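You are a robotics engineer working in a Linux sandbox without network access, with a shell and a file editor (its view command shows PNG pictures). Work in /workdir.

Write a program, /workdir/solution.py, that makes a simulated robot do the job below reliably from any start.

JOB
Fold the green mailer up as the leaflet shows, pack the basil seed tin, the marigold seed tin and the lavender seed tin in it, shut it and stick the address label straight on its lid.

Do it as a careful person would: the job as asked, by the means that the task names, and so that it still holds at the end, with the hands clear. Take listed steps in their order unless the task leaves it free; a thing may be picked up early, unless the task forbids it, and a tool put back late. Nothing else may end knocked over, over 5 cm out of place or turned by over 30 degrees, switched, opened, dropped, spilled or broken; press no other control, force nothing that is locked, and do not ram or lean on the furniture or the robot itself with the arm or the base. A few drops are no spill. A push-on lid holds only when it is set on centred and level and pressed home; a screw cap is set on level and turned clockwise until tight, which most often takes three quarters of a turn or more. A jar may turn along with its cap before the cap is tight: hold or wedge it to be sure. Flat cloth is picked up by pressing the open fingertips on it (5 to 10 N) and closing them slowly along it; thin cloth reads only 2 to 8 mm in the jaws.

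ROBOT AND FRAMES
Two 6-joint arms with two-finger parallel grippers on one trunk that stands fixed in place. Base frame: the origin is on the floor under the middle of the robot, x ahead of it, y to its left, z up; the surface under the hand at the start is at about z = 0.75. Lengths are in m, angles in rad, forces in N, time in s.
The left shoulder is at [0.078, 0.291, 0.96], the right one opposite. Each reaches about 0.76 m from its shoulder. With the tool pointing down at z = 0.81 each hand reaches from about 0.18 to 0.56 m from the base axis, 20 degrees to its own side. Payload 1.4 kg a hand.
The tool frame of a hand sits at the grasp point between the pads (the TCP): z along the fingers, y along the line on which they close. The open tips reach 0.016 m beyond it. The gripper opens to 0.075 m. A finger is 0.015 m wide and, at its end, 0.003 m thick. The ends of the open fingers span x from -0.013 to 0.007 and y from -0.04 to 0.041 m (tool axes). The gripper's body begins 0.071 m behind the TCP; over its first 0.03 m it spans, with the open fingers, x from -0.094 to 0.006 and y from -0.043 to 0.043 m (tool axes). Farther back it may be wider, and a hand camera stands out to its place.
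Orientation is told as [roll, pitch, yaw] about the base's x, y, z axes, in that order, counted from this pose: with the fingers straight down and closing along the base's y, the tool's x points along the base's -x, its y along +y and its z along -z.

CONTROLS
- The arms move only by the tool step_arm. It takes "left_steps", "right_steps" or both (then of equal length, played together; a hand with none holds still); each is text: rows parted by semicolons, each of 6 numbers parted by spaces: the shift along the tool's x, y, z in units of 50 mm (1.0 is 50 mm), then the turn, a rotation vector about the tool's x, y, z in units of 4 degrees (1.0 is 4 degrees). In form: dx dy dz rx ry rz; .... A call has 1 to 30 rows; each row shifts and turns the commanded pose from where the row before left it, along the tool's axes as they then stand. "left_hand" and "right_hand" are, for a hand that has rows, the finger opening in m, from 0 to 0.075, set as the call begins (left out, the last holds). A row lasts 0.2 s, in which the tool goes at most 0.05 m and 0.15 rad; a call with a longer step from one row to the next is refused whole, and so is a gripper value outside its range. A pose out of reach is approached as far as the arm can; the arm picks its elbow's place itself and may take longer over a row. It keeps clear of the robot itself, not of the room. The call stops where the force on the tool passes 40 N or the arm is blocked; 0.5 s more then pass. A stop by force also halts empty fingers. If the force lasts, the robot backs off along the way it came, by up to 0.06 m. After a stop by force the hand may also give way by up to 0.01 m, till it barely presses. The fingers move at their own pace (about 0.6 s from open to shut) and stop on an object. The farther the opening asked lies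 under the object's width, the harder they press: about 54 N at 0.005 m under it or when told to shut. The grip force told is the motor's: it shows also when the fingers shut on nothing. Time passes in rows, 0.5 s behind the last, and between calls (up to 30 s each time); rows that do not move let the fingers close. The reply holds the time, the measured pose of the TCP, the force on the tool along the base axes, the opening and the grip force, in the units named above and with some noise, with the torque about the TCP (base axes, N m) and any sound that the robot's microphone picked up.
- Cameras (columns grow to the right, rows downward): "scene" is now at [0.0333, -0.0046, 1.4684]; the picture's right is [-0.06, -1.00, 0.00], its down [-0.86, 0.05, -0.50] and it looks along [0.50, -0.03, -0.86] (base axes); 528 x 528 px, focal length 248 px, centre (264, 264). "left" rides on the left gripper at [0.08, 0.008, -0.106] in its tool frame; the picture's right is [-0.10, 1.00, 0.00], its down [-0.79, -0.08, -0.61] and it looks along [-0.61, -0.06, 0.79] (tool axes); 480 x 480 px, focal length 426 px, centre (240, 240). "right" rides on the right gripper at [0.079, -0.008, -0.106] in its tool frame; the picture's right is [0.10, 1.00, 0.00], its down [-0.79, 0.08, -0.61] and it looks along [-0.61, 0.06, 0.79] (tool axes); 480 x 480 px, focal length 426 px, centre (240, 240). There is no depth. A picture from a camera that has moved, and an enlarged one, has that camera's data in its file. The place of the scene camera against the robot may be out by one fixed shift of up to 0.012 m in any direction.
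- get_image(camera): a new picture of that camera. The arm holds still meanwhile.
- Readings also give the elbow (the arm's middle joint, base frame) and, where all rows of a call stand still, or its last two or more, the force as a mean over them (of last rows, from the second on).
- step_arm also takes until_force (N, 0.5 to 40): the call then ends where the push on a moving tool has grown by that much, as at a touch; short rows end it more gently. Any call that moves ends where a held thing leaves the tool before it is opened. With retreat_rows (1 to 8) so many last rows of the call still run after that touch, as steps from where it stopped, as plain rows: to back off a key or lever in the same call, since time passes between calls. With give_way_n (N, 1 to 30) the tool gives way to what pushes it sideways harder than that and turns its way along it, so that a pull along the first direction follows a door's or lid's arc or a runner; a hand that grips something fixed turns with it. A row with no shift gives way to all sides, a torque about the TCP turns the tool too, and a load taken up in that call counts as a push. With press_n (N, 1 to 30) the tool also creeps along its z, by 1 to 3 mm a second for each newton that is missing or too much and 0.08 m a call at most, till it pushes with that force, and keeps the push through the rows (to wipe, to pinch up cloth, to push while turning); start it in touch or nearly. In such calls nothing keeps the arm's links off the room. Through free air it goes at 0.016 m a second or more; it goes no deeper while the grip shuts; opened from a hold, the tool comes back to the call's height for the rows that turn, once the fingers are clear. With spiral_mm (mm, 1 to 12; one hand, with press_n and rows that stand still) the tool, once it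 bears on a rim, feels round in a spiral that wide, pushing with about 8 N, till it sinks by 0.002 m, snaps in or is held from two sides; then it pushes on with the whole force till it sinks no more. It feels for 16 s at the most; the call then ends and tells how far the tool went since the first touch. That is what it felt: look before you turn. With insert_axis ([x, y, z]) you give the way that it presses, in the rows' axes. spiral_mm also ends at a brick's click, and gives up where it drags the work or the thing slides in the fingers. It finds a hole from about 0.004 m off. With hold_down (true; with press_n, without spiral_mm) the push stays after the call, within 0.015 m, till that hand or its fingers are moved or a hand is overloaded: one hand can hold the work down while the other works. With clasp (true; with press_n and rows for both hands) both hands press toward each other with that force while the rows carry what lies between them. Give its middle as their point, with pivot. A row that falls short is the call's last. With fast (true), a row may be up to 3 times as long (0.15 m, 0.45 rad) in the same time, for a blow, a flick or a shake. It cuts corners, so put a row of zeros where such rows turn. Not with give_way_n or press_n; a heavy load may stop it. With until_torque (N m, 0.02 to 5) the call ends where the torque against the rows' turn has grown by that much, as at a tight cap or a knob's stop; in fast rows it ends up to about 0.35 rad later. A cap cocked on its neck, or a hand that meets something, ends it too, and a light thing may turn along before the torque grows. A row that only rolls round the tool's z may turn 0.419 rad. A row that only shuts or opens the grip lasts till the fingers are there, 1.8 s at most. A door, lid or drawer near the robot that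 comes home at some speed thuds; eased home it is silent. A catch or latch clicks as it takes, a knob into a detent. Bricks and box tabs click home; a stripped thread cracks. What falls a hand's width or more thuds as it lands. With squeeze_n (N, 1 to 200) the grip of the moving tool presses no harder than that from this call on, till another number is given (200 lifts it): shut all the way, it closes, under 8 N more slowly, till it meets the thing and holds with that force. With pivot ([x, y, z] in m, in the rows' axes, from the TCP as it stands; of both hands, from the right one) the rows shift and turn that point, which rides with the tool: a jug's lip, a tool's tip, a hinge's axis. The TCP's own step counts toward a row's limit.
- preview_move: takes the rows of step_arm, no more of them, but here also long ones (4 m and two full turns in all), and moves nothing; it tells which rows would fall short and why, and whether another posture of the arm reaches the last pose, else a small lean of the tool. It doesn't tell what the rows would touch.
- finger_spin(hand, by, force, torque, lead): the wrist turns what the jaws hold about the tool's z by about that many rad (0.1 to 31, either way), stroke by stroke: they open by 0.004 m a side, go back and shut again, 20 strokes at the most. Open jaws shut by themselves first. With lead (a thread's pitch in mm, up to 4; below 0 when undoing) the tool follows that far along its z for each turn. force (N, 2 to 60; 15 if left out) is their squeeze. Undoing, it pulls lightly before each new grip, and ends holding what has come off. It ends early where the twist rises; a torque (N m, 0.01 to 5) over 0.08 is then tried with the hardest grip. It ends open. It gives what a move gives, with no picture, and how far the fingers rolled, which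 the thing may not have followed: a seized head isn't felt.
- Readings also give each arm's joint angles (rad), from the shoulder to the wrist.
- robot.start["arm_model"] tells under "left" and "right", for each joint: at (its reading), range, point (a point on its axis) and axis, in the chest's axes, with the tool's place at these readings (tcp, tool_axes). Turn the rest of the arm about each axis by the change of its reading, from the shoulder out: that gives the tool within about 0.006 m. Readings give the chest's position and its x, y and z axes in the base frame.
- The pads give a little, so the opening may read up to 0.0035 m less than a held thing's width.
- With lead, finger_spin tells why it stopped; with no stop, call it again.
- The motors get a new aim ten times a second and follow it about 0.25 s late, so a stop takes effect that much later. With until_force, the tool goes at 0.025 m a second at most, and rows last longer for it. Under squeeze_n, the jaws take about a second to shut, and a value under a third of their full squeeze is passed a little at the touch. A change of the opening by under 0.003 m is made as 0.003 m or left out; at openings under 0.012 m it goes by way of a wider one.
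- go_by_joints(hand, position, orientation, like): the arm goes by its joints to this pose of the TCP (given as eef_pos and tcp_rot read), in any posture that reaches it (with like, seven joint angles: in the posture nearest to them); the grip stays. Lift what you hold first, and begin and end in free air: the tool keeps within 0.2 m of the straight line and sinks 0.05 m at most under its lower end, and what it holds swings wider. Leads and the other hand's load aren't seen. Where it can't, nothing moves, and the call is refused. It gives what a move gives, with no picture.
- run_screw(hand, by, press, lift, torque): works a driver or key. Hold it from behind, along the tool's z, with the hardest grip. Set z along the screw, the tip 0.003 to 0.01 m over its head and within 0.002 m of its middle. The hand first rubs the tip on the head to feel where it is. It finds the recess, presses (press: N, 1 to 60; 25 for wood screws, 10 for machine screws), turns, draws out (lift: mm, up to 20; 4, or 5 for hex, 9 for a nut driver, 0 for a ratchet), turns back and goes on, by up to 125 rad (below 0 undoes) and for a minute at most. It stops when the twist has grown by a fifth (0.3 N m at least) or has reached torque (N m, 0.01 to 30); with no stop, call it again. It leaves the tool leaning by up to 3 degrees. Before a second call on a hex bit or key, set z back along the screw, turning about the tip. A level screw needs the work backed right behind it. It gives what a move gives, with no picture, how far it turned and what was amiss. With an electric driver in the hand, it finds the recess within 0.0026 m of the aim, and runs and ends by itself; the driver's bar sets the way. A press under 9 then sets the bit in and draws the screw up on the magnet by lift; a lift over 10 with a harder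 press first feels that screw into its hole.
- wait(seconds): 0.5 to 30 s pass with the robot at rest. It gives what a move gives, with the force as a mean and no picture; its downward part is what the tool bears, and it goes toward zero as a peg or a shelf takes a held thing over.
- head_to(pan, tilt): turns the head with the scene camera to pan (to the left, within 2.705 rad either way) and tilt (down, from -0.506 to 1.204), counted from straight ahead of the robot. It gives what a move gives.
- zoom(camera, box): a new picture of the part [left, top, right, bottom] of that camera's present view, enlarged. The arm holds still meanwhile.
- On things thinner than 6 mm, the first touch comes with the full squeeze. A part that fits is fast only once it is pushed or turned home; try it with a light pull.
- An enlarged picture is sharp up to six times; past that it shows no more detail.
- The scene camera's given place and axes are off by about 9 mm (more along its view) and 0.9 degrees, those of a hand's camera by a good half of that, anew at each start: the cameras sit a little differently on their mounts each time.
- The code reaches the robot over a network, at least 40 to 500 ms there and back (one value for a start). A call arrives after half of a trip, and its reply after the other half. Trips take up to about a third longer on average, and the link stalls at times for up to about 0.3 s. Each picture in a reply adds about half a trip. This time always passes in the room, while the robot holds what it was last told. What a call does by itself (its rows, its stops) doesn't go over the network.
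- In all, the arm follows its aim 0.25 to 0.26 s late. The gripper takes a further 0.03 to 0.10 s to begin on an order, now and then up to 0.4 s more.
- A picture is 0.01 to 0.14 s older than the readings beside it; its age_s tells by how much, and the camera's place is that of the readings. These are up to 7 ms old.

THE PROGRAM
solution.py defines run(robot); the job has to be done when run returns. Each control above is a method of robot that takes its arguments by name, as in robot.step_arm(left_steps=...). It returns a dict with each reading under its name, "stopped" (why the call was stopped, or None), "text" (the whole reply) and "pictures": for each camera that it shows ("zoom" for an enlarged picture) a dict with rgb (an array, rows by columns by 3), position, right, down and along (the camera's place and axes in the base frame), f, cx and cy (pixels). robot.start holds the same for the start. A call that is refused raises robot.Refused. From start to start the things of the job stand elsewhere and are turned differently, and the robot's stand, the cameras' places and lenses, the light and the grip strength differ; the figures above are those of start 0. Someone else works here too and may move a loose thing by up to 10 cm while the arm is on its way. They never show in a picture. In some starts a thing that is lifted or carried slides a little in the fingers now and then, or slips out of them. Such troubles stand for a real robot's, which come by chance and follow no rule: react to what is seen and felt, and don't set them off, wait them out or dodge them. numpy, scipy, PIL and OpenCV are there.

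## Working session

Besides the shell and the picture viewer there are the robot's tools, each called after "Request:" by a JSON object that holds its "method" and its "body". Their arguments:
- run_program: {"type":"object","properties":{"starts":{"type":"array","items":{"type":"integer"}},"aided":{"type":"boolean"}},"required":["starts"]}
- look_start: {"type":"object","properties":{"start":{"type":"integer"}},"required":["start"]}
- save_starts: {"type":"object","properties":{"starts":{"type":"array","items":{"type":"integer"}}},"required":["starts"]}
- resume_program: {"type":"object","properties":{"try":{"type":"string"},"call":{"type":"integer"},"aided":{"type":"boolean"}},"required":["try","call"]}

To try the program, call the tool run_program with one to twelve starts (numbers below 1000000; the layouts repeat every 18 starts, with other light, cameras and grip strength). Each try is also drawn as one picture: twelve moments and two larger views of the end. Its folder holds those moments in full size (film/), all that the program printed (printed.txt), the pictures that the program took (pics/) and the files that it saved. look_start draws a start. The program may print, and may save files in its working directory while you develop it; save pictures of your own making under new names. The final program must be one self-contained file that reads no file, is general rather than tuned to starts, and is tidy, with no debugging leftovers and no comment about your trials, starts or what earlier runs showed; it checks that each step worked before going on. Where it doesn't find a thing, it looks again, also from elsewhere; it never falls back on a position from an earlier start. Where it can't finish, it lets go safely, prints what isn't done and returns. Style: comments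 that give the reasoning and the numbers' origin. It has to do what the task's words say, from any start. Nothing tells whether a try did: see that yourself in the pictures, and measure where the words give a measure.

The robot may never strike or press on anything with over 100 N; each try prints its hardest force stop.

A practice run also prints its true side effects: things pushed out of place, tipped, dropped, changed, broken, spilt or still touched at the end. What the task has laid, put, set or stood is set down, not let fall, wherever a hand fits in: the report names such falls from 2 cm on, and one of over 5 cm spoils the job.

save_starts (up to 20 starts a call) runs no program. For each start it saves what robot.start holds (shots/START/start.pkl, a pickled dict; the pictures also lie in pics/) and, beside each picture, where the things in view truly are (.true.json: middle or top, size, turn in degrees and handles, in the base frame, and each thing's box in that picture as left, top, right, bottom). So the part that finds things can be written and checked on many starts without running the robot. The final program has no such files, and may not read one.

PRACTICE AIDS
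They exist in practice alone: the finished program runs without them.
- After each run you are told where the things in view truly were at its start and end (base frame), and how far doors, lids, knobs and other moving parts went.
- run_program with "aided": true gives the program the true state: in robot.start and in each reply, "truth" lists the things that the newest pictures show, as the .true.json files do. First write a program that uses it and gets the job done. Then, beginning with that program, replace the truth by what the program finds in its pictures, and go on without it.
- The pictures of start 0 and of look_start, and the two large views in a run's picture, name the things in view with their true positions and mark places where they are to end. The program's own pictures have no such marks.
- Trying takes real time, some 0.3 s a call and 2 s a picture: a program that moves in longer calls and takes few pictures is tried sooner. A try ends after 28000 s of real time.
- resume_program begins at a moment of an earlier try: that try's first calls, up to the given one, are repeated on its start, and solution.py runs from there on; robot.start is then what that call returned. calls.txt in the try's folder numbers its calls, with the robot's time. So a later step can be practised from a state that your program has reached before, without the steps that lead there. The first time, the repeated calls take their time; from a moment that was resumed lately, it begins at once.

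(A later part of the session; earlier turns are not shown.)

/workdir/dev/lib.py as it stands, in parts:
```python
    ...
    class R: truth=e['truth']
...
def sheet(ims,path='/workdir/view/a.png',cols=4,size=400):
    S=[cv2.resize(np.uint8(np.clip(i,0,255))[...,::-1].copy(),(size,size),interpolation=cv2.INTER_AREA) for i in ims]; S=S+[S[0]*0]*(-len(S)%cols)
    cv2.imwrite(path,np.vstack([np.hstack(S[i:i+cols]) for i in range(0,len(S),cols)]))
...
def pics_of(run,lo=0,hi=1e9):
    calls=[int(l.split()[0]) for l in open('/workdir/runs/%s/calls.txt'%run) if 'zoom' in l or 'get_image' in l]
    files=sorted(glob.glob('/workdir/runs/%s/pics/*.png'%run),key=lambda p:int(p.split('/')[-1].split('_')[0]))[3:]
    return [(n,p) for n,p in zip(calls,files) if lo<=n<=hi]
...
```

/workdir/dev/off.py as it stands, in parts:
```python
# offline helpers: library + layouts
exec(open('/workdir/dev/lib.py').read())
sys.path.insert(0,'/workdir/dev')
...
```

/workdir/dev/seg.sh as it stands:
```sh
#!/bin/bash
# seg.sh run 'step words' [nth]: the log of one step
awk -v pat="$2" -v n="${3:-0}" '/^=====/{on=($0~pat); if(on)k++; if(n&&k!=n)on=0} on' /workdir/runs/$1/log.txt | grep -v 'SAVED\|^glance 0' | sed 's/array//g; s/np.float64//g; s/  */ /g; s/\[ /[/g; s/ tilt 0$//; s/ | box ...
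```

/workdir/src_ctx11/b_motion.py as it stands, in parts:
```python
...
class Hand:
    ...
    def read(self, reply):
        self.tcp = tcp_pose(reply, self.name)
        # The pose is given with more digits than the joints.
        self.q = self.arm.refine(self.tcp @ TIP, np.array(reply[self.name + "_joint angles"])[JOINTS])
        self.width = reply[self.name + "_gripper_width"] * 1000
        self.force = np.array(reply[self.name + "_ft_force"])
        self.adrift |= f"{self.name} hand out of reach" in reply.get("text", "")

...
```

Request:
{"method": "run_program", "body": {"starts": [1001,1008,1012,1017]}}

```text
start 1001: the program ran to its end; ended at 2937 s after 1204 calls; force stops 0; side effects: none; picture: runs/091_start1001/film.png
truly, at the start (base frame, m): green mailer middle [0.358, 0.045, 0.751], turned -72.0 degrees; basil seed tin middle [0.364, 0.418, 0.782], turned -90.0 degrees; green mailer inside top [0.362, 0.046, 0.752], turned -72.0 degrees; marigold seed tin middle [0.364, 0.342, 0.782], turned -90.0 degrees; lavender seed tin middle [0.44, 0.418, 0.782], turned -90.0 degrees; address label middle [0.424, -0.32, 0.825], turned -90.0 degrees; green mailer front wall middle [0.284, 0.02, 0.751], turned to 0.0 degrees (shut 90.0, open 0.0); green mailer right front ear middle [0.319, -0.08, 0.751], turned to -0.0 degrees (shut 90.0, open 0.0); green mailer left front ear middle [0.252, 0.122, 0.751], turned to -0.0 degrees (shut 90.0, open 0.0); green mailer right outer wall middle [0.393, -0.06, 0.751], turned to -0.0 degrees (shut 90.0, open 0.0); green mailer right wall top middle [0.402, -0.086, 0.751], turned to 0.0 degrees (shut 90.0, open 0.0); green mailer left outer wall middle [0.323, 0.15, 0.751], turned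 to -0.0 degrees (shut 90.0, open 0.0); green mailer back wall middle [0.433, 0.07, 0.751], turned to -0.0 degrees (shut 90.0, open 0.0); green mailer right inner wall middle [0.41, -0.112, 0.751], turned to 0.0 degrees (shut 90.0, open 0.0); green mailer left wall top middle [0.315, 0.176, 0.751], turned to 0.0 degrees (shut 90.0, open 0.0); green mailer right back ear middle [0.465, -0.032, 0.751], turned to 0.0 degrees (shut 90.0, open 0.0)
truly, at the end (base frame, m): green mailer middle [0.383, 0.013, 0.751], turned -63.0 degrees; address label middle [0.395, -0.006, 0.8], turned -64.0 degrees; seed tin tray middle [0.402, 0.38, 0.765], turned -90.0 degrees; tomato seed tin middle [0.44, 0.342, 0.782], turned -90.0 degrees; label feeder middle [0.46, -0.32, 0.787], turned -90.0 degrees; calculator zero key middle [0.516, -0.544, 0.766], slid to -0.0 (shut 0.0, open 0.002); calculator point key middle [0.516, -0.568, 0.766], slid to -0.0 (shut 0.0, open 0.002); grey mouse middle [0.35, -0.75, 0.769], turned 145.0 degrees; calculator equals key middle [0.516, -0.592, 0.766], slid to -0.0 (shut 0.0, open 0.002); calculator one key middle [0.537, -0.544, 0.766], slid to -0.0 (shut 0.0, open 0.002); calculator plus key middle [0.516, -0.616, 0.766], slid to -0.0 (shut 0.0, open 0.002); calculator two key middle [0.537, -0.568, 0.766], slid to -0.0 (shut 0.0, open 0.002); calculator three key middle [0.537, -0.592, 0.766], slid to -0.0 (shut 0.0, open 0.002); calculator four key middle [0.558, -0.544, 0.766], slid to -0.0 (shut 0.0, open 0.002); calculator minus key middle [0.537, -0.616, 0.766], slid to -0.0 (shut 0.0, open 0.002); calculator five key middle [0.558, -0.568, 0.766], slid to -0.0 (shut 0.0, open 0.002)
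truly, parts that move: green mailer front wall turns from 90 (shut) to 0 (open) degrees: 0 at the start, 0 to 147.4 on the way, 89.4 at the end; green mailer right front ear turns from 90 (shut) to 0 (open) degrees: -0 at the start, -23.6 to 149.7 on the way, 89.5 at the end; green mailer left front ear turns from 90 (shut) to 0 (open) degrees: -0 at the start, -23.6 to 157.1 on the way, 89.5 at the end; green mailer right outer wall turns from 90 (shut) to 0 (open) degrees: -0 at the start, -0.1 to 90.6 on the way, 89.5 at the end; green mailer right wall top turns from 90 (shut) to 0 (open) degrees: 0 at the start, -1 to 96 on the way, 95.3 at the end; green mailer left outer wall turns from 90 (shut) to 0 (open) degrees: -0 at the start, -0.1 to 90.6 on the way, 89.5 at the end; green mailer back wall turns from 90 (shut) to 0 (open) degrees: -0 at the start, -0 to 147.1 on the way, 91.1 at the end; green mailer right inner wall turns from 90 (shut) to 0 (open) degrees: 0 at the start, 0 to 149.6 on the way, 84.5 at the end

start 1008: the program ran to its end; ended at 2556 s after 1114 calls; force stops 0; side effects: none; picture: runs/091_start1008/film.png
truly, at the start (base frame, m): green mailer middle [0.395, -0.069, 0.751], turned -108.0 degrees; basil seed tin middle [0.405, 0.325, 0.782], turned -89.0 degrees; green mailer inside top [0.399, -0.07, 0.752], turned -108.0 degrees; marigold seed tin middle [0.407, 0.249, 0.782], turned -89.0 degrees; lavender seed tin middle [0.481, 0.327, 0.782], turned -89.0 degrees; address label middle [0.474, -0.37, 0.825], turned -90.0 degrees; label feeder middle [0.51, -0.37, 0.787], turned -90.0 degrees; green mailer right inner wall middle [0.344, -0.226, 0.751], turned to 0.0 degrees (shut 90.0, open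 0.0); green mailer right wall top middle [0.352, -0.2, 0.751], turned to 0.0 degrees (shut 90.0, open 0.0); seed tin tray middle [0.444, 0.288, 0.765], turned -89.0 degrees; green mailer right outer wall middle [0.361, -0.174, 0.751], turned to -0.0 degrees (shut 90.0, open 0.0); green mailer right back ear middle [0.435, -0.194, 0.751], turned to 0.0 degrees (shut 90.0, open 0.0); green mailer right front ear middle [0.289, -0.146, 0.751], turned to -0.0 degrees (shut 90.0, open 0.0); tomato seed tin middle [0.483, 0.251, 0.782], turned -89.0 degrees; green mailer right lid wing middle [0.515, -0.209, 0.751], turned to 0.0 degrees (shut 90.0, open 0.0); calculator four key middle [0.608, -0.594, 0.766], slid to -0.0 (shut 0.0, open 0.002)
truly, at the end (base frame, m): green mailer middle [0.416, 0.02, 0.751], turned -68.0 degrees; address label middle [0.427, 0.002, 0.8], turned -69.0 degrees; seed tin tray middle [0.444, 0.288, 0.765], turned -89.0 degrees; label feeder middle [0.51, -0.37, 0.787], turned -90.0 degrees; tomato seed tin middle [0.483, 0.251, 0.782], turned -89.0 degrees; calculator zero key middle [0.566, -0.594, 0.766], slid to -0.0 (shut 0.0, open 0.002); grey mouse middle [0.4, -0.8, 0.769], turned 145.0 degrees; calculator point key middle [0.566, -0.618, 0.766], slid to -0.0 (shut 0.0, open 0.002); calculator equals key middle [0.566, -0.642, 0.766], slid to -0.0 (shut 0.0, open 0.002)
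truly, parts that move: green mailer right inner wall turns from 90 (shut) to 0 (open) degrees: 0 at the start, 0 to 145.9 on the way, 84.5 at the end; green mailer right wall top turns from 90 (shut) to 0 (open) degrees: 0 at the start, -1.2 to 95.9 on the way, 95.3 at the end; green mailer right outer wall turns from 90 (shut) to 0 (open) degrees: -0 at the start, -0.1 to 90.6 on the way, 89.5 at the end; green mailer right back ear turns from 90 (shut) to 0 (open) degrees: 0 at the start, -9.5 to 149.7 on the way, 89.5 at the end; green mailer right front ear turns from 90 (shut) to 0 (open) degrees: -0 at the start, -26.5 to 146.3 on the way, 89.5 at the end; green mailer right lid wing turns from 90 (shut) to 0 (open) degrees: 0 at the start, 0 to 153.6 on the way, 91.2 at the end; calculator four key slides from 0 (shut) to 2 (open) mm: -0 at the start, -0 to -0 on the way, -0 at the end; calculator zero key slides from 0 (shut) to 2 (open) mm: -0 at the start, -0 to -0 on the way, -0 at the end

start 1012: the program ran to its end; ended at 2485 s after 1240 calls; force stops 0; side effects: none; picture: runs/091_start1012/film.png
truly, at the start (base frame, m): green mailer middle [0.336, -0.229, 0.751], turned -111.0 degrees; basil seed tin middle [0.356, 0.179, 0.782], turned -90.0 degrees; green mailer inside top [0.339, -0.23, 0.752], turned -111.0 degrees; marigold seed tin middle [0.356, 0.103, 0.782], turned -90.0 degrees; lavender seed tin middle [0.432, 0.18, 0.782], turned -90.0 degrees; address label middle [0.424, -0.52, 0.825], turned -90.0 degrees; green mailer front wall middle [0.263, -0.201, 0.751], turned to 0.0 degrees (shut 90.0, open 0.0); green mailer back wall middle [0.409, -0.257, 0.751], turned to -0.0 degrees (shut 90.0, open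 0.0); green mailer right outer wall middle [0.296, -0.332, 0.751], turned to -0.0 degrees (shut 90.0, open 0.0); green mailer left outer wall middle [0.376, -0.125, 0.751], turned to -0.0 degrees (shut 90.0, open 0.0); green mailer right front ear middle [0.226, -0.3, 0.751], turned to -0.0 degrees (shut 90.0, open 0.0); green mailer left front ear middle [0.302, -0.102, 0.751], turned to -0.0 degrees (shut 90.0, open 0.0); green mailer right wall top middle [0.286, -0.358, 0.751], turned to 0.0 degrees (shut 90.0, open 0.0); green mailer right back ear middle [0.369, -0.356, 0.751], turned to 0.0 degrees (shut 90.0, open 0.0); green mailer left back ear middle [0.446, -0.157, 0.751], turned to 0.0 degrees (shut 90.0, open 0.0); green mailer left wall top middle [0.386, -0.1, 0.751], turned to 0.0 degrees (shut 90.0, open 0.0)
truly, at the end (base frame, m): green mailer middle [0.409, -0.054, 0.751], turned -58.0 degrees; address label middle [0.425, -0.073, 0.8], turned -58.0 degrees; label feeder middle [0.46, -0.52, 0.787], turned -90.0 degrees; laminating pouch middle [0.575, 0.47, 0.751], turned -92.0 degrees; green mailer right wall top middle [0.453, -0.125, 0.801], turned to 90.3 degrees (shut 90.0, open 0.0); seed tin tray middle [0.394, 0.142, 0.765], turned -90.0 degrees; green mailer front wall middle [0.363, -0.083, 0.776], turned to 89.3 degrees (shut 90.0, open 0.0); green mailer tuck flap middle [0.365, -0.082, 0.775], turned to 88.5 degrees (shut 90.0, open 0.0); green mailer right outer wall middle [0.455, -0.127, 0.776], turned to 89.5 degrees (shut 90.0, open 0.0); green mailer right lid wing middle [0.448, -0.12, 0.781], turned to 93.3 degrees (shut 90.0, open 0.0); green mailer right inner wall middle [0.452, -0.123, 0.776], turned to 89.2 degrees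 (shut 90.0, open 0.0)
truly, parts that move: green mailer front wall turns from 90 (shut) to 0 (open) degrees: 0 at the start, 0 to 146.2 on the way, 89.3 at the end; green mailer back wall turns from 90 (shut) to 0 (open) degrees: -0 at the start, -0 to 146.2 on the way, 91.2 at the end; green mailer right outer wall turns from 90 (shut) to 0 (open) degrees: -0 at the start, -0.1 to 90.6 on the way, 89.5 at the end; green mailer left outer wall turns from 90 (shut) to 0 (open) degrees: -0 at the start, -0.1 to 90.6 on the way, 89.5 at the end; green mailer right front ear turns from 90 (shut) to 0 (open) degrees: -0 at the start, -20.1 to 151.4 on the way, 89.5 at the end; green mailer left front ear turns from 90 (shut) to 0 (open) degrees: -0 at the start, -20.1 to 148.8 on the way, 89.5 at the end; green mailer right wall top turns from 90 (shut) to 0 (open) degrees: 0 at the start, -1.2 to 91.3 on the way, 90.3 at the end; green mailer right back ear turns from 90 (shut) to 0 (open) degrees: 0 at the start, -36.3 to 144.2 on the way, 89.5 at the end
While trying to pack the basil tin: the basil tin is not seen where it was

start 1017: the program ran to its end; ended at 2643 s after 1202 calls; force stops 1, the hardest at 40 N; side effects: none; picture: runs/091_start1017/film.png
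truly, at the start (base frame, m): green mailer middle [0.296, -0.103, 0.751], turned -72.0 degrees; basil seed tin middle [0.317, 0.255, 0.782], turned -85.0 degrees; green mailer inside top [0.3, -0.102, 0.752], turned -72.0 degrees; marigold seed tin middle [0.323, 0.179, 0.782], turned -85.0 degrees; lavender seed tin middle [0.393, 0.261, 0.782], turned -85.0 degrees; address label middle [0.373, -0.427, 0.825], turned -90.0 degrees; tomato seed tin middle [0.399, 0.186, 0.782], turned -85.0 degrees; green mailer back wall middle [0.37, -0.078, 0.751], turned to -0.0 degrees (shut 90.0, open 0.0); seed tin tray middle [0.358, 0.22, 0.765], turned -85.0 degrees; green mailer left back ear middle [0.335, 0.022, 0.751], turned to 0.0 degrees (shut 90.0, open 0.0); green mailer right outer wall middle [0.331, -0.209, 0.751], turned to -0.0 degrees (shut 90.0, open 0.0); green mailer front wall middle [0.222, -0.128, 0.751], turned to 0.0 degrees (shut 90.0, open 0.0); green mailer left inner wall middle [0.243, 0.053, 0.751], turned to 0.0 degrees (shut 90.0, open 0.0); green mailer left wall top middle [0.252, 0.028, 0.751], turned to 0.0 degrees (shut 90.0, open 0.0); green mailer right back ear middle [0.402, -0.18, 0.751], turned to 0.0 degrees (shut 90.0, open 0.0); green mailer right wall top middle [0.339, -0.234, 0.751], turned to 0.0 degrees (shut 90.0, open 0.0)
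truly, at the end (base frame, m): green mailer middle [0.387, -0.012, 0.751], turned -58.0 degrees; address label middle [0.395, -0.032, 0.8], turned -57.0 degrees; label feeder middle [0.408, -0.427, 0.787], turned -90.0 degrees; seed tin tray middle [0.358, 0.22, 0.765], turned -85.0 degrees; label roll middle [0.525, 0.4, 0.772], turned 180.0 degrees; calculator zero key middle [0.466, -0.644, 0.766], slid to -0.0 (shut 0.0, open 0.002); tomato seed tin middle [0.399, 0.185, 0.782], turned -85.0 degrees; calculator point key middle [0.466, -0.668, 0.766], slid to -0.0 (shut 0.0, open 0.002); calculator one key middle [0.487, -0.644, 0.766], slid to -0.0 (shut 0.0, open 0.002); laminating pouch middle [0.525, 0.57, 0.751], turned -92.0 degrees; calculator two key middle [0.487, -0.668, 0.766], slid to -0.0 (shut 0.0, open 0.002); calculator equals key middle [0.466, -0.692, 0.766], slid to -0.0 (shut 0.0, open 0.002); calculator three key middle [0.487, -0.692, 0.766], slid to -0.0 (shut 0.0, open 0.002); calculator five key middle [0.508, -0.668, 0.766], slid to -0.0 (shut 0.0, open 0.002); calculator six key middle [0.508, -0.692, 0.766], slid to -0.0 (shut 0.0, open 0.002); calculator minus key middle [0.487, -0.716, 0.766], slid to -0.0 (shut 0.0, open 0.002)
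truly, parts that move: green mailer back wall turns from 90 (shut) to 0 (open) degrees: -0 at the start, -0 to 146.5 on the way, 91.2 at the end; green mailer left back ear turns from 90 (shut) to 0 (open) degrees: 0 at the start, -20.8 to 154.2 on the way, 89.5 at the end; green mailer right outer wall turns from 90 (shut) to 0 (open) degrees: -0 at the start, -0.1 to 90.6 on the way, 89.5 at the end; green mailer front wall turns from 90 (shut) to 0 (open) degrees: 0 at the start, 0 to 151.5 on the way, 89.3 at the end; green mailer left inner wall turns from 90 (shut) to 0 (open) degrees: 0 at the start, 0 to 143 on the way, 84.5 at the end; green mailer left wall top turns from 90 (shut) to 0 (open) degrees: 0 at the start, -0.7 to 96 on the way, 95.1 at the end; green mailer right back ear turns from 90 (shut) to 0 (open) degrees: 0 at the start, -8.3 to 153.1 on the way, 89.5 at the end; green mailer right wall top turns from 90 (shut) to 0 (open) degrees: 0 at the start, -1.2 to 95.9 on the way, 95.2 at the end
```

```bash
cd /workdir; ls runs/091_start1001 runs/091_start1001/film; ls runs/091_start1001/pics | grep png | tail -32 | tr '\n' ' '; tail -3 runs/091_start1001/calls.txt | cut -c1-200; cat > dev/ends.py <<'E'
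exec(open('/workdir/dev/lib.py').read())
ims=[]
for d in sorted(glob.glob('/workdir/runs/%s_*'%sys.argv[1])):
    F=sorted(glob.glob(d+'/pics/*.png'),key=lambda p:int(p.split('/')[-1].split('_')[0]))
    L=[i for i,f in enumerate(F) if f.endswith('left.png') and i>60]; R=[i for i,f in enumerate(F) if f.endswith('right.png')]
    aside=[i for i in L if i<R[-1]][-1]
    for i in (aside-4,L[-1],L[-1]-1):
        im=cv2.imread(F[i])[...,::-1].astype(np.float32); im=np.uint8(np.clip(255*(im/255)**.7,0,255)).copy(); cv2.putText(im,d.split('start')[-1]+' '+F[i].split('/')[-1],(3,18),0,.6,(255,255,0),2); ims.append(im)
n=len(ims)//3
sheet([ims[3*k+j] for j in range(3) for k in range(n)],cols=n,size=380)
E
python3 dev/ends.py 091
```

```text
runs/091_start1001:
calls.txt
film
film.png
pics
printed.txt
solution.py

runs/091_start1001/film:
00_0s.png
01_48s.png
02_139s.png
03_226s.png
04_393s.png
05_758s.png
06_939s.png
07_1294s.png
08_1595s.png
09_1961s.png
10_2682s.png
11_2937s.png
541_zoom.png 543_zoom.png 558_zoom.png 559_zoom.png 561_zoom.png 587_zoom.png 588_zoom.png 590_zoom.png 603_zoom.png 604_zoom.png 606_zoom.png 658_zoom.png 659_zoom.png 661_zoom.png 778_zoom.png 779_zoom.png 781_zoom.png 794_zoom.png 795_zoom.png 797_zoom.png 844_zoom.png 845_zoom.png 848_zoom.png 928_zoom.png 929_zoom.png 931_zoom.png 944_zoom.png 945_zoom.png 947_zoom.png 985_zoom.png 986_zoom.png 988_zoom.png 1202 2931.4 s step_arm
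1203 2931.9 s get_image
1204 2936.8 s step_arm
```

View /workdir/view/a.png

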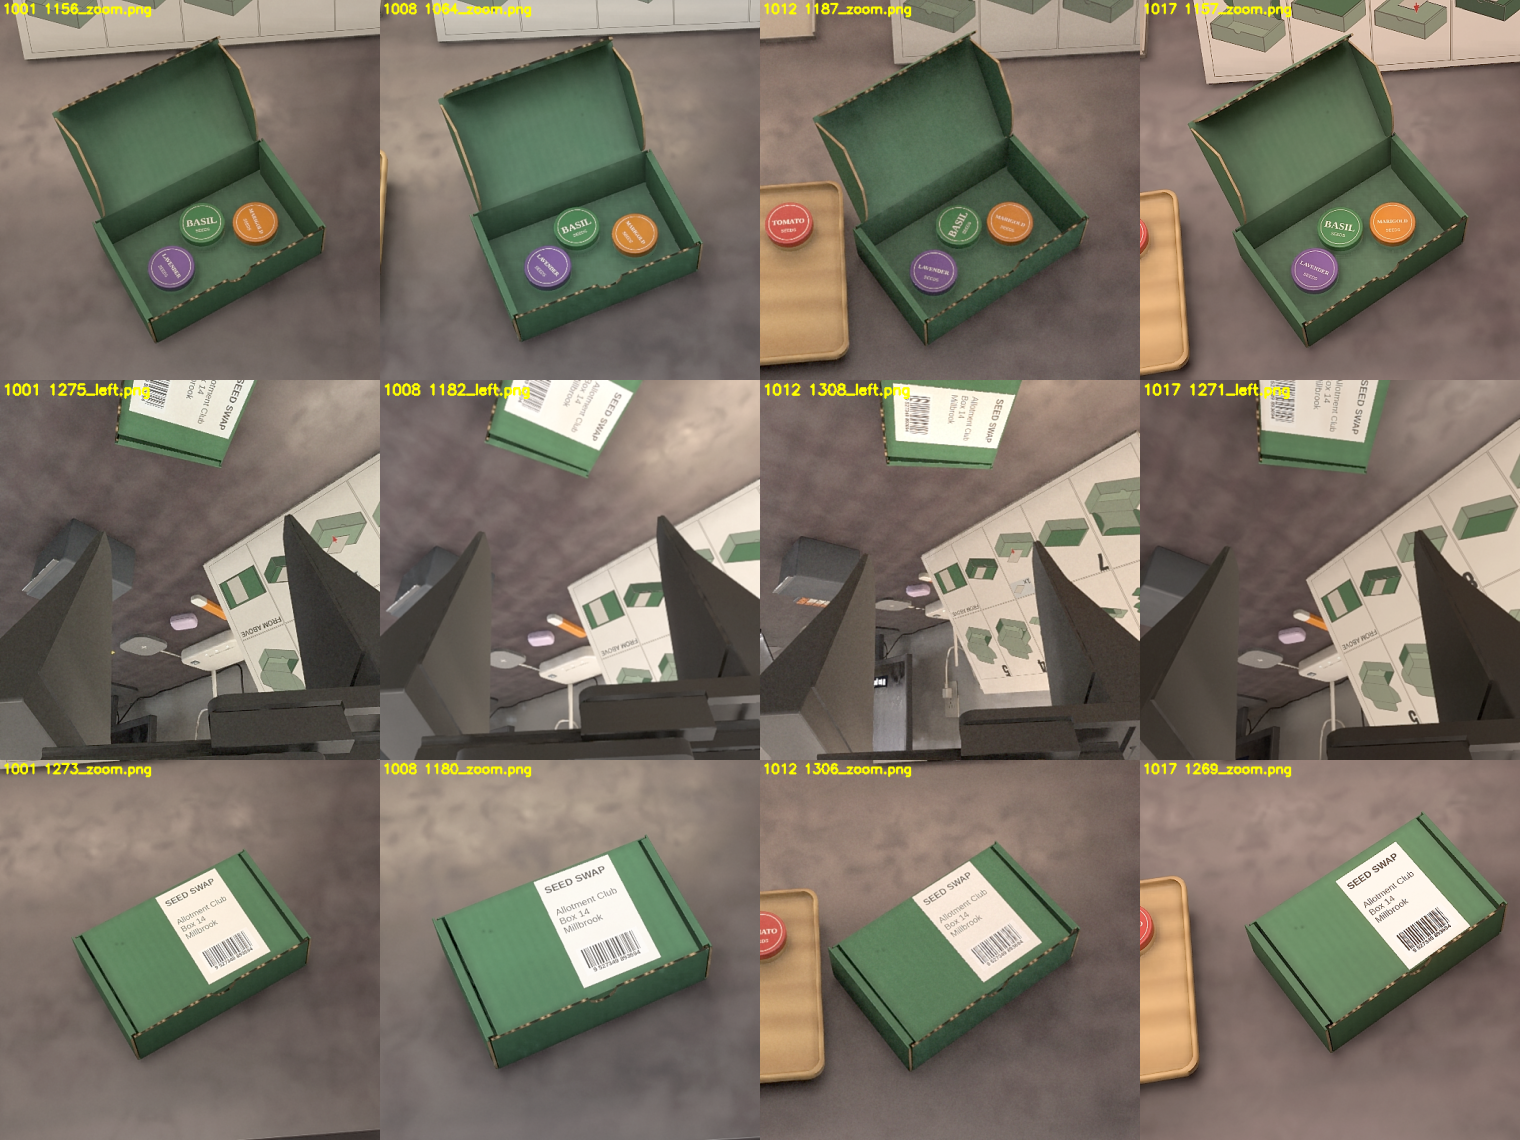

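```bash
cd /workdir; for d in runs/08[4-9]*; do if grep -q 'confirm label' $d/log.txt 2>/dev/null; then echo "$(basename $d) $(grep -o 'gauge \[[^]]*\]' $d/log.txt) $(grep '^gauge' $d/log.txt | grep -o 'label \[[^]]*\]') $(grep 'confirm label' $d/log.txt | tail -1) $(grep 'way ' $d/log.txt | tail -1) $(grep '^     label' $d/log.txt | tail -4 | cut -d']' -f1 | cut -c12- | tr '\n' ' ')" | sed 's/array//; s/  */ /g; s/\. / /g'; fi; done; W=200 dev/seg.sh 089_start212 'stick on the label'
```

```text
084_start109 gauge [ 7.2 -0.4 0.4] label [-3 1 0.] confirm label [([ 2., -1., 0.])] way 1.00 (40, 1, 10) [15 17 99 [17 4 63 [16 0 52 [16 0 50 
084_start111 gauge [ 2.3 -1.5 -0 ] label [-2 2 0.] confirm label [([ 3., -1., 0.])] way 1.00 (40, 1, 0) [19 17 98 [20 4 62 [19 -0 51 [19 -0 50 
085_start134 gauge [ 6.5 -1.4 0.4] label [-2 2 0.] confirm label [([ 2., -2., 0.])] way 1.00 (40, 1, 0) [ 21 18 100 [22 2 61 [22 -2 50 [22 -2 50 
086_start154 gauge [ 5 -2.6 -0.3] label [4 1 0.] confirm label [([2., 0., 0.])] way 1.00 (40, 1, 20) [ 21 20 100 [23 6 60 [22 3 50 [22 3 50 
086_start156 gauge [4.4 4.1 0.6] label [-1 -0 0.] confirm label [([2., 1., 0.])] way 1.00 (40, 1, 0) [22 18 99 [23 6 62 [23 1 52 [23 1 50 
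086_start159 gauge [2.4 2.9 0.4] label [-2 1 0.] confirm label [([ 2., -1., 0.])] way 1.00 (40, 1, 0) [19 18 99 [20 4 61 [20 1 51 [21 1 50 
086_start160 gauge [ 3.4 -3.6 -0.5] label [3 2 0.] confirm label [([ 2., -0., 0.])] way 1.00 (40, 1, 0) [20 18 96 [18 9 63 [18 6 56 [19 7 50 
087_start168 gauge [ 1.2 -1.6 -0.2] label [-0 2 0.] confirm label [([ 3., -2., 0.])] way 1.00 (40, 1, 0) [23 23 98 [23 9 61 [22 4 52 [22 5 50 
087_start173 gauge [4.2 3.4 0.3] label [-3 2 0.] confirm label [([ 3., -1., 0.])] way 0.68 (40, 1, 20) [25 20 97 [25 8 61 [24 5 50 [24 5 50 
088_start164 gauge [-9.1 0.2 0.4] label [ 0 -1 0.] confirm label [([-0., 1., 0.])] way 1.00 (45, 1, 10) [22 18 96 [22 9 61 [23 4 51 [23 4 50 
088_start169 gauge [15.5 0.8 0.1] label [0 1 0.] confirm label [([ 2., -2., 0.])] way 1.00 (40, 1, 0) [ 23 21 101 [24 6 62 [24 2 50 [24 2 50 
088_start185 gauge [2.6 3.7 0.5] label [-1 1 0.] confirm label [([ 1., -1., 0.])] way 1.00 (40, 1, 0) [19 19 98 [20 8 61 [20 4 51 [20 4 50 
089_start197 gauge [ 2.3 -4.8 -0.5] label [3 2 0.] confirm label [([-0., -0., 0.])] way 1.00 (40, 1, 0) [22 20 97 [23 6 62 [23 2 54 [22 2 50 
089_start204 gauge [-2.6 -2.5 -0.3] label [0 2 0.] confirm label [([ 1., -2., 0.])] way 1.00 (40, 1, 0) [22 19 98 [24 6 62 [25 3 51 [25 3 50 
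089_start207 gauge [-3.1 2.8 0.8] label [-3 0 0.] confirm label [([ 0., -4., 0.])] way 1.00 (40, 1, 20) [ 23 17 102 [22 3 63 [21 -1 52 [21 -1 50 
089_start212 gauge [-0.9 1.2 0.7] label [-3 2 0.] confirm label [([ 0., -2., 0.])] way 1.00 (40, 1, 0) [22 15 98 [23 2 63 [24 -2 51 [24 -2 50 
===== stick on the label
way 1.00 (40, 1, 0)
place [437. -6. 25.] 0.88
way 1.00 (40, 1, 0)
 [m4 #6]
 label [415. -208. 75.] yaw -25 tilt 0 [0.824, 0.826]
confirm label [([0., -2., 0.])]
label pinched R p=[399 -232 87] lag=[2 2 -2] F=[0 -3 0] w=0.2 | | box [-3 -1] 1
 [m4 #7]
 label [394. -248. 162.] yaw -25 tilt 48 [0.878, 0.946]
 [m4 #8]
 [m4 #9]
above R p=[15 -7 158] lag=[5 1 2] F=[1 -3 1] w=0.2 | | box [-3 -1] 1
 label [17. 16. 135.] yaw 0 tilt 47 [0.851, 0.919]
 [m4 #10]
 [m4 #11]
close R p=[20 -8 123] lag=[0 1 2] F=[0 2 -1] w=0.2 | | box [-3 -1] 1
 label [22. 15. 98.] yaw 0 tilt 48 [0.814, 0.883]
 [m4 #12]
 [m5 #1]
laid R p=[20 -30 64] lag=[0 -1 -1] F=[0 1 1] w=0.2 | | box [-3 0] 1
 label [23. 2. 63.] yaw 0 tilt 1 [0.802, 0.824]
 [m5 #2]
 [m5 #3]
drawn R p=[21 -102 102] lag=[-1 1 -1] F=[0 2 -1] w=14.3 | | box [-4 1] 1
 label [24. -2. 51.] yaw -1 tilt 2 [0.8, 0.802]
 [m5 #4]
aside left lid 90 tuck 90 tracker 73
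 [m5 #5]
seen [437. -4. 25.] front=89 back=90 lid=90 tuck=90 Rfe=90 Rbe=90 Ro=90 Rt=90 Ri=90 Rw=90 Lfe=90 Lbe=90 Lo=90 Lt=90 Li=90 Lw=90
look | front=89 back=92 lid=91 tuck=89 Rfe=90 Rbe=90 Ro=90 Rt=95 Ri=85 Rw=89 Lfe=90 Lbe=90 Lo=90 Lt=91 Li=88 Lw=93
```

Request:
{"method": "run_program", "body": {"starts": [1003,1005,1007,1010]}}

```text
start 1003: the program ran to its end; ended at 2551 s after 1226 calls; force stops 1, the hardest at 40 N; side effects: none; picture: runs/092_start1003/film.png
truly, at the start (base frame, m): green mailer middle [0.365, -0.153, 0.751], turned -118.0 degrees; basil seed tin middle [0.359, 0.197, 0.782], turned -91.0 degrees; green mailer inside top [0.369, -0.155, 0.752], turned -118.0 degrees; marigold seed tin middle [0.359, 0.121, 0.782], turned -91.0 degrees; lavender seed tin middle [0.435, 0.196, 0.782], turned -91.0 degrees; address label middle [0.424, -0.52, 0.825], turned -90.0 degrees; green mailer left front ear middle [0.348, -0.023, 0.751], turned to -0.0 degrees (shut 90.0, open 0.0); tomato seed tin middle [0.435, 0.12, 0.782], turned -91.0 degrees; seed tin tray middle [0.397, 0.158, 0.765], turned -91.0 degrees; green mailer right outer wall middle [0.313, -0.251, 0.751], turned to -0.0 degrees (shut 90.0, open 0.0); green mailer front wall middle [0.297, -0.116, 0.751], turned to 0.0 degrees (shut 90.0, open 0.0); green mailer right wall top middle [0.3, -0.275, 0.751], turned to 0.0 degrees (shut 90.0, open 0.0); green mailer right inner wall middle [0.287, -0.298, 0.751], turned to 0.0 degrees (shut 90.0, open 0.0); green mailer right front ear middle [0.247, -0.21, 0.751], turned to -0.0 degrees (shut 90.0, open 0.0); green mailer left wall top middle [0.431, -0.031, 0.751], turned to 0.0 degrees (shut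 90.0, open 0.0); green mailer left outer wall middle [0.418, -0.055, 0.751], turned to -0.0 degrees (shut 90.0, open 0.0)
truly, at the end (base frame, m): green mailer middle [0.411, -0.037, 0.751], turned -65.0 degrees; address label middle [0.422, -0.058, 0.8], turned -66.0 degrees; label feeder middle [0.46, -0.52, 0.787], turned -90.0 degrees; seed tin tray middle [0.397, 0.158, 0.765], turned -91.0 degrees; laminating pouch middle [0.575, 0.47, 0.751], turned -92.0 degrees; label roll middle [0.575, 0.3, 0.772], turned 180.0 degrees
truly, parts that move: green mailer left front ear turns from 90 (shut) to 0 (open) degrees: -0 at the start, -14.8 to 147.5 on the way, 89.5 at the end; green mailer right outer wall turns from 90 (shut) to 0 (open) degrees: -0 at the start, -0.1 to 90.7 on the way, 89.5 at the end; green mailer front wall turns from 90 (shut) to 0 (open) degrees: 0 at the start, 0 to 144.8 on the way, 89.3 at the end; green mailer right wall top turns from 90 (shut) to 0 (open) degrees: 0 at the start, -0.2 to 96.2 on the way, 95.6 at the end; green mailer right inner wall turns from 90 (shut) to 0 (open) degrees: 0 at the start, -0.2 to 149.5 on the way, 84.3 at the end; green mailer right front ear turns from 90 (shut) to 0 (open) degrees: -0 at the start, -14.8 to 155.4 on the way, 89.5 at the end; green mailer left wall top turns from 90 (shut) to 0 (open) degrees: 0 at the start, -0.6 to 96 on the way, 95.2 at the end; green mailer left outer wall turns from 90 (shut) to 0 (open) degrees: -0 at the start, -1.7 to 90.6 on the way, 89.5 at the end
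While trying to fold up the back wall: the jaws did not get hold of the lid

start 1005: the program ran to its end; ended at 2508 s after 1189 calls; force stops 1, the hardest at 40 N; side effects: none; picture: runs/092_start1005/film.png
truly, at the start (base frame, m): green mailer middle [0.328, -0.122, 0.751], turned -95.0 degrees; basil seed tin middle [0.363, 0.227, 0.782], turned -88.0 degrees; green mailer inside top [0.332, -0.123, 0.752], turned -95.0 degrees; marigold seed tin middle [0.365, 0.151, 0.782], turned -88.0 degrees; lavender seed tin middle [0.439, 0.23, 0.782], turned -88.0 degrees; address label middle [0.424, -0.47, 0.825], turned -90.0 degrees; green mailer right outer wall middle [0.319, -0.233, 0.751], turned to -0.0 degrees (shut 90.0, open 0.0); green mailer right back ear middle [0.396, -0.235, 0.751], turned to 0.0 degrees (shut 90.0, open 0.0); green mailer right wall top middle [0.317, -0.26, 0.751], turned to 0.0 degrees (shut 90.0, open 0.0); green mailer back wall middle [0.406, -0.129, 0.751], turned to -0.0 degrees (shut 90.0, open 0.0); green mailer right inner wall middle [0.314, -0.287, 0.751], turned to 0.0 degrees (shut 90.0, open 0.0); green mailer right front ear middle [0.243, -0.222, 0.751], turned to -0.0 degrees (shut 90.0, open 0.0); green mailer front wall middle [0.25, -0.116, 0.751], turned to 0.0 degrees (shut 90.0, open 0.0); green mailer right lid wing middle [0.478, -0.231, 0.751], turned to 0.0 degrees (shut 90.0, open 0.0); green mailer lid middle [0.483, -0.135, 0.751], turned to -0.0 degrees (shut 90.0, open 0.0); green mailer left outer wall middle [0.337, -0.012, 0.751], turned to -0.0 degrees (shut 90.0, open 0.0)
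truly, at the end (base frame, m): green mailer middle [0.442, -0.008, 0.751], turned -67.0 degrees; address label middle [0.446, -0.028, 0.8], turned -67.0 degrees; label feeder middle [0.46, -0.47, 0.787], turned -90.0 degrees; seed tin tray middle [0.402, 0.19, 0.765], turned -88.0 degrees; tomato seed tin middle [0.441, 0.154, 0.782], turned -88.0 degrees; label roll middle [0.575, 0.35, 0.772], turned 180.0 degrees; laminating pouch middle [0.575, 0.52, 0.751], turned -92.0 degrees; calculator zero key middle [0.516, -0.694, 0.766], slid to -0.0 (shut 0.0, open 0.002); calculator point key middle [0.516, -0.718, 0.766], slid to -0.0 (shut 0.0, open 0.002); calculator one key middle [0.537, -0.694, 0.766], slid to -0.0 (shut 0.0, open 0.002)
truly, parts that move: green mailer right outer wall turns from 90 (shut) to 0 (open) degrees: -0 at the start, -0.1 to 90.6 on the way, 89.5 at the end; green mailer right back ear turns from 90 (shut) to 0 (open) degrees: 0 at the start, -8.1 to 148.9 on the way, 89.5 at the end; green mailer right wall top turns from 90 (shut) to 0 (open) degrees: 0 at the start, -1.1 to 95.9 on the way, 95.4 at the end; green mailer back wall turns from 90 (shut) to 0 (open) degrees: -0 at the start, -0 to 146.5 on the way, 91.1 at the end; green mailer right inner wall turns from 90 (shut) to 0 (open) degrees: 0 at the start, 0 to 138.8 on the way, 84.5 at the end; green mailer right front ear turns from 90 (shut) to 0 (open) degrees: -0 at the start, -14.1 to 153 on the way, 89.5 at the end; green mailer front wall turns from 90 (shut) to 0 (open) degrees: 0 at the start, 0 to 144.5 on the way, 89.4 at the end; green mailer right lid wing turns from 90 (shut) to 0 (open) degrees: 0 at the start, 0 to 157.3 on the way, 92.4 at the end
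While trying to stick on the label: a move was stopped: stopped in row 1 (right hand): the force on the tool passed its limit at 40 N (the readings are from after the stop); the commanded pose is now the measured one

start 1007: the program ran to its end; ended at 2638 s after 1405 calls; force stops 0; side effects: none; picture: runs/092_start1007/film.png
truly, at the start (base frame, m): green mailer middle [0.482, -0.14, 0.751], turned -115.0 degrees; basil seed tin middle [0.507, 0.204, 0.782], turned -86.0 degrees; green mailer inside top [0.486, -0.142, 0.752], turned -115.0 degrees; marigold seed tin middle [0.512, 0.128, 0.782], turned -86.0 degrees; lavender seed tin middle [0.583, 0.21, 0.782], turned -86.0 degrees; address label middle [0.574, -0.47, 0.825], turned -90.0 degrees; green mailer right front ear middle [0.367, -0.204, 0.751], turned to -0.0 degrees (shut 90.0, open 0.0); green mailer front wall middle [0.412, -0.107, 0.751], turned to 0.0 degrees (shut 90.0, open 0.0); green mailer right outer wall middle [0.435, -0.241, 0.751], turned to -0.0 degrees (shut 90.0, open 0.0); green mailer right wall top middle [0.423, -0.265, 0.751], turned to 0.0 degrees (shut 90.0, open 0.0); green mailer right inner wall middle [0.412, -0.29, 0.751], turned to 0.0 degrees (shut 90.0, open 0.0); green mailer left front ear middle [0.459, -0.011, 0.751], turned to -0.0 degrees (shut 90.0, open 0.0); green mailer right back ear middle [0.506, -0.27, 0.751], turned to 0.0 degrees (shut 90.0, open 0.0); green mailer back wall middle [0.553, -0.174, 0.751], turned to -0.0 degrees (shut 90.0, open 0.0); green mailer left outer wall middle [0.53, -0.04, 0.751], turned to -0.0 degrees (shut 90.0, open 0.0); green mailer left wall top middle [0.542, -0.015, 0.751],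 turned to 0.0 degrees (shut 90.0, open 0.0)
truly, at the end (base frame, m): green mailer middle [0.439, -0.01, 0.751], turned -64.0 degrees; address label middle [0.574, -0.47, 0.825], turned -90.0 degrees
truly, parts that move: green mailer right front ear turns from 90 (shut) to 0 (open) degrees: -0 at the start, -14.7 to 153.3 on the way, 89.5 at the end; green mailer front wall turns from 90 (shut) to 0 (open) degrees: 0 at the start, 0 to 144.8 on the way, 89.4 at the end; green mailer right outer wall turns from 90 (shut) to 0 (open) degrees: -0 at the start, -0.1 to 90.6 on the way, 89.5 at the end; green mailer right wall top turns from 90 (shut) to 0 (open) degrees: 0 at the start, -1.2 to 96.1 on the way, 95.4 at the end; green mailer right inner wall turns from 90 (shut) to 0 (open) degrees: 0 at the start, -0.1 to 149.9 on the way, 84.4 at the end; green mailer left front ear turns from 90 (shut) to 0 (open) degrees: -0 at the start, -14.7 to 149.9 on the way, 89.5 at the end; green mailer right back ear turns from 90 (shut) to 0 (open) degrees: 0 at the start, -8.5 to 151.6 on the way, 89.5 at the end; green mailer back wall turns from 90 (shut) to 0 (open) degrees: -0 at the start, -0 to 141.8 on the way, 91.1 at the end
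Stopped: could not press the label flat on the lid. Not done: press the label flat on the lid

start 1010: the program ran to its end; ended at 2625 s after 1211 calls; force stops 0; side effects: none; picture: runs/092_start1010/film.png
truly, at the start (base frame, m): green mailer middle [0.408, -0.004, 0.751], turned -129.0 degrees; basil seed tin middle [0.418, 0.389, 0.782], turned -95.0 degrees; green mailer inside top [0.411, -0.007, 0.752], turned -129.0 degrees; marigold seed tin middle [0.411, 0.313, 0.782], turned -95.0 degrees; lavender seed tin middle [0.494, 0.382, 0.782], turned -95.0 degrees; address label middle [0.474, -0.37, 0.825], turned -90.0 degrees; tomato seed tin middle [0.487, 0.306, 0.782], turned -95.0 degrees; seed tin tray middle [0.453, 0.347, 0.765], turned -95.0 degrees; green mailer left front ear middle [0.415, 0.127, 0.751], turned to -0.0 degrees (shut 90.0, open 0.0); label feeder middle [0.51, -0.37, 0.787], turned -90.0 degrees; green mailer front wall middle [0.347, 0.045, 0.751], turned to 0.0 degrees (shut 90.0, open 0.0); green mailer left inner wall middle [0.512, 0.125, 0.751], turned to 0.0 degrees (shut 90.0, open 0.0); green mailer left wall top middle [0.495, 0.104, 0.751], turned to 0.0 degrees (shut 90.0, open 0.0); green mailer left outer wall middle [0.478, 0.082, 0.751], turned to -0.0 degrees (shut 90.0, open 0.0); green mailer right inner wall middle [0.305, -0.133, 0.751], turned to 0.0 degrees (shut 90.0, open 0.0); green mailer right lid wing middle [0.471, -0.178, 0.751], turned to 0.0 degrees (shut 90.0, open 0.0)
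truly, at the end (base frame, m): address label middle [0.424, -0.041, 0.8], turned -63.0 degrees; seed tin tray middle [0.453, 0.347, 0.765], turned -95.0 degrees; tomato seed tin middle [0.487, 0.306, 0.782], turned -95.0 degrees; label feeder middle [0.51, -0.37, 0.787], turned -90.0 degrees; calculator zero key middle [0.566, -0.594, 0.766], slid to -0.0 (shut 0.0, open 0.002); calculator point key middle [0.566, -0.618, 0.766], slid to -0.0 (shut 0.0, open 0.002); grey mouse middle [0.4, -0.8, 0.769], turned 145.0 degrees; calculator one key middle [0.587, -0.594, 0.766], slid to -0.0 (shut 0.0, open 0.002)
truly, parts that move: green mailer left front ear turns from 90 (shut) to 0 (open) degrees: -0 at the start, -25 to 153.5 on the way, 89.5 at the end; green mailer front wall turns from 90 (shut) to 0 (open) degrees: 0 at the start, 0 to 147.9 on the way, 89.2 at the end; green mailer left inner wall turns from 90 (shut) to 0 (open) degrees: 0 at the start, 0 to 145.7 on the way, 84.4 at the end; green mailer left wall top turns from 90 (shut) to 0 (open) degrees: 0 at the start, -0.9 to 96 on the way, 95.2 at the end; green mailer left outer wall turns from 90 (shut) to 0 (open) degrees: -0 at the start, -0.1 to 90.6 on the way, 89.5 at the end; green mailer right inner wall turns from 90 (shut) to 0 (open) degrees: 0 at the start, 0 to 145.7 on the way, 84.6 at the end; green mailer right lid wing turns from 90 (shut) to 0 (open) degrees: 0 at the start, 0 to 155.1 on the way, 92.4 at the end; green mailer right front ear turns from 90 (shut) to 0 (open) degrees: -0 at the start, -25 to 145.7 on the way, 89.5 at the end
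While trying to fold up the front wall: a move was refused: it found no way there; nothing moved
```

```bash
cd /workdir; cat > dev/tail.py <<'E'
exec(open('/workdir/dev/lib.py').read())
d='/workdir/runs/'+sys.argv[1]; lo,hi=int(sys.argv[2]),int(sys.argv[3]); ims=[]
F=sorted(glob.glob(d+'/pics/*.png'),key=lambda p:int(p.split('/')[-1].split('_')[0]))
for f in F:
    if lo<=int(f.split('/')[-1].split('_')[0])<=hi:
        im=cv2.imread(f)[...,::-1].astype(np.float32); im=np.uint8(np.clip(255*(im/255)**.8,0,255)).copy(); cv2.putText(im,f.split('/')[-1],(3,18),0,.6,(255,255,0),2); ims.append(im)
sheet(ims,cols=4,size=380)
E
for r in 1007 1005; do ls runs/092_start$r/pics | grep png | sort -n | awk -F_ '$1>1080' | tr '\n' ' ' | sed 's/.png//g; s/_zoom//g'; echo; done
```

```text
1092 1093 1095 1110 1111 1112 1114_left 1122 1131 1132 1133 1135_left 1144 1153 1154 1155 1157_left 1166 1175 1176 1178 1194 1195 1197 1233 1234 1236_left 1238 1240_right 1250 1251 1278 1279 1281_left 1284 1310 1311 1313_left 1316 1342 1343 1346_left 1349 1375 1376 1378_left 1381 1407 1408 1410_left 1414 1440 1441 1443_left 1446 1472 1473 1475_left 
1086 1087 1088 1090_left 1097 1108 1109 1111 1122 1123 1125 1161 1162 1164_left 1166 1168_right 1182 1183 1185_left 1187 1189_right 1197 1198 1225 1226 1228_left 1231 1257 1258 1260_left 
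```

```bash
cd /workdir; python3 dev/tail.py 092_start1007 1234 1281; cp view/a.png view/b.png; python3 dev/tail.py 092_start1005 1166 1258
```

```text
(no output)
```

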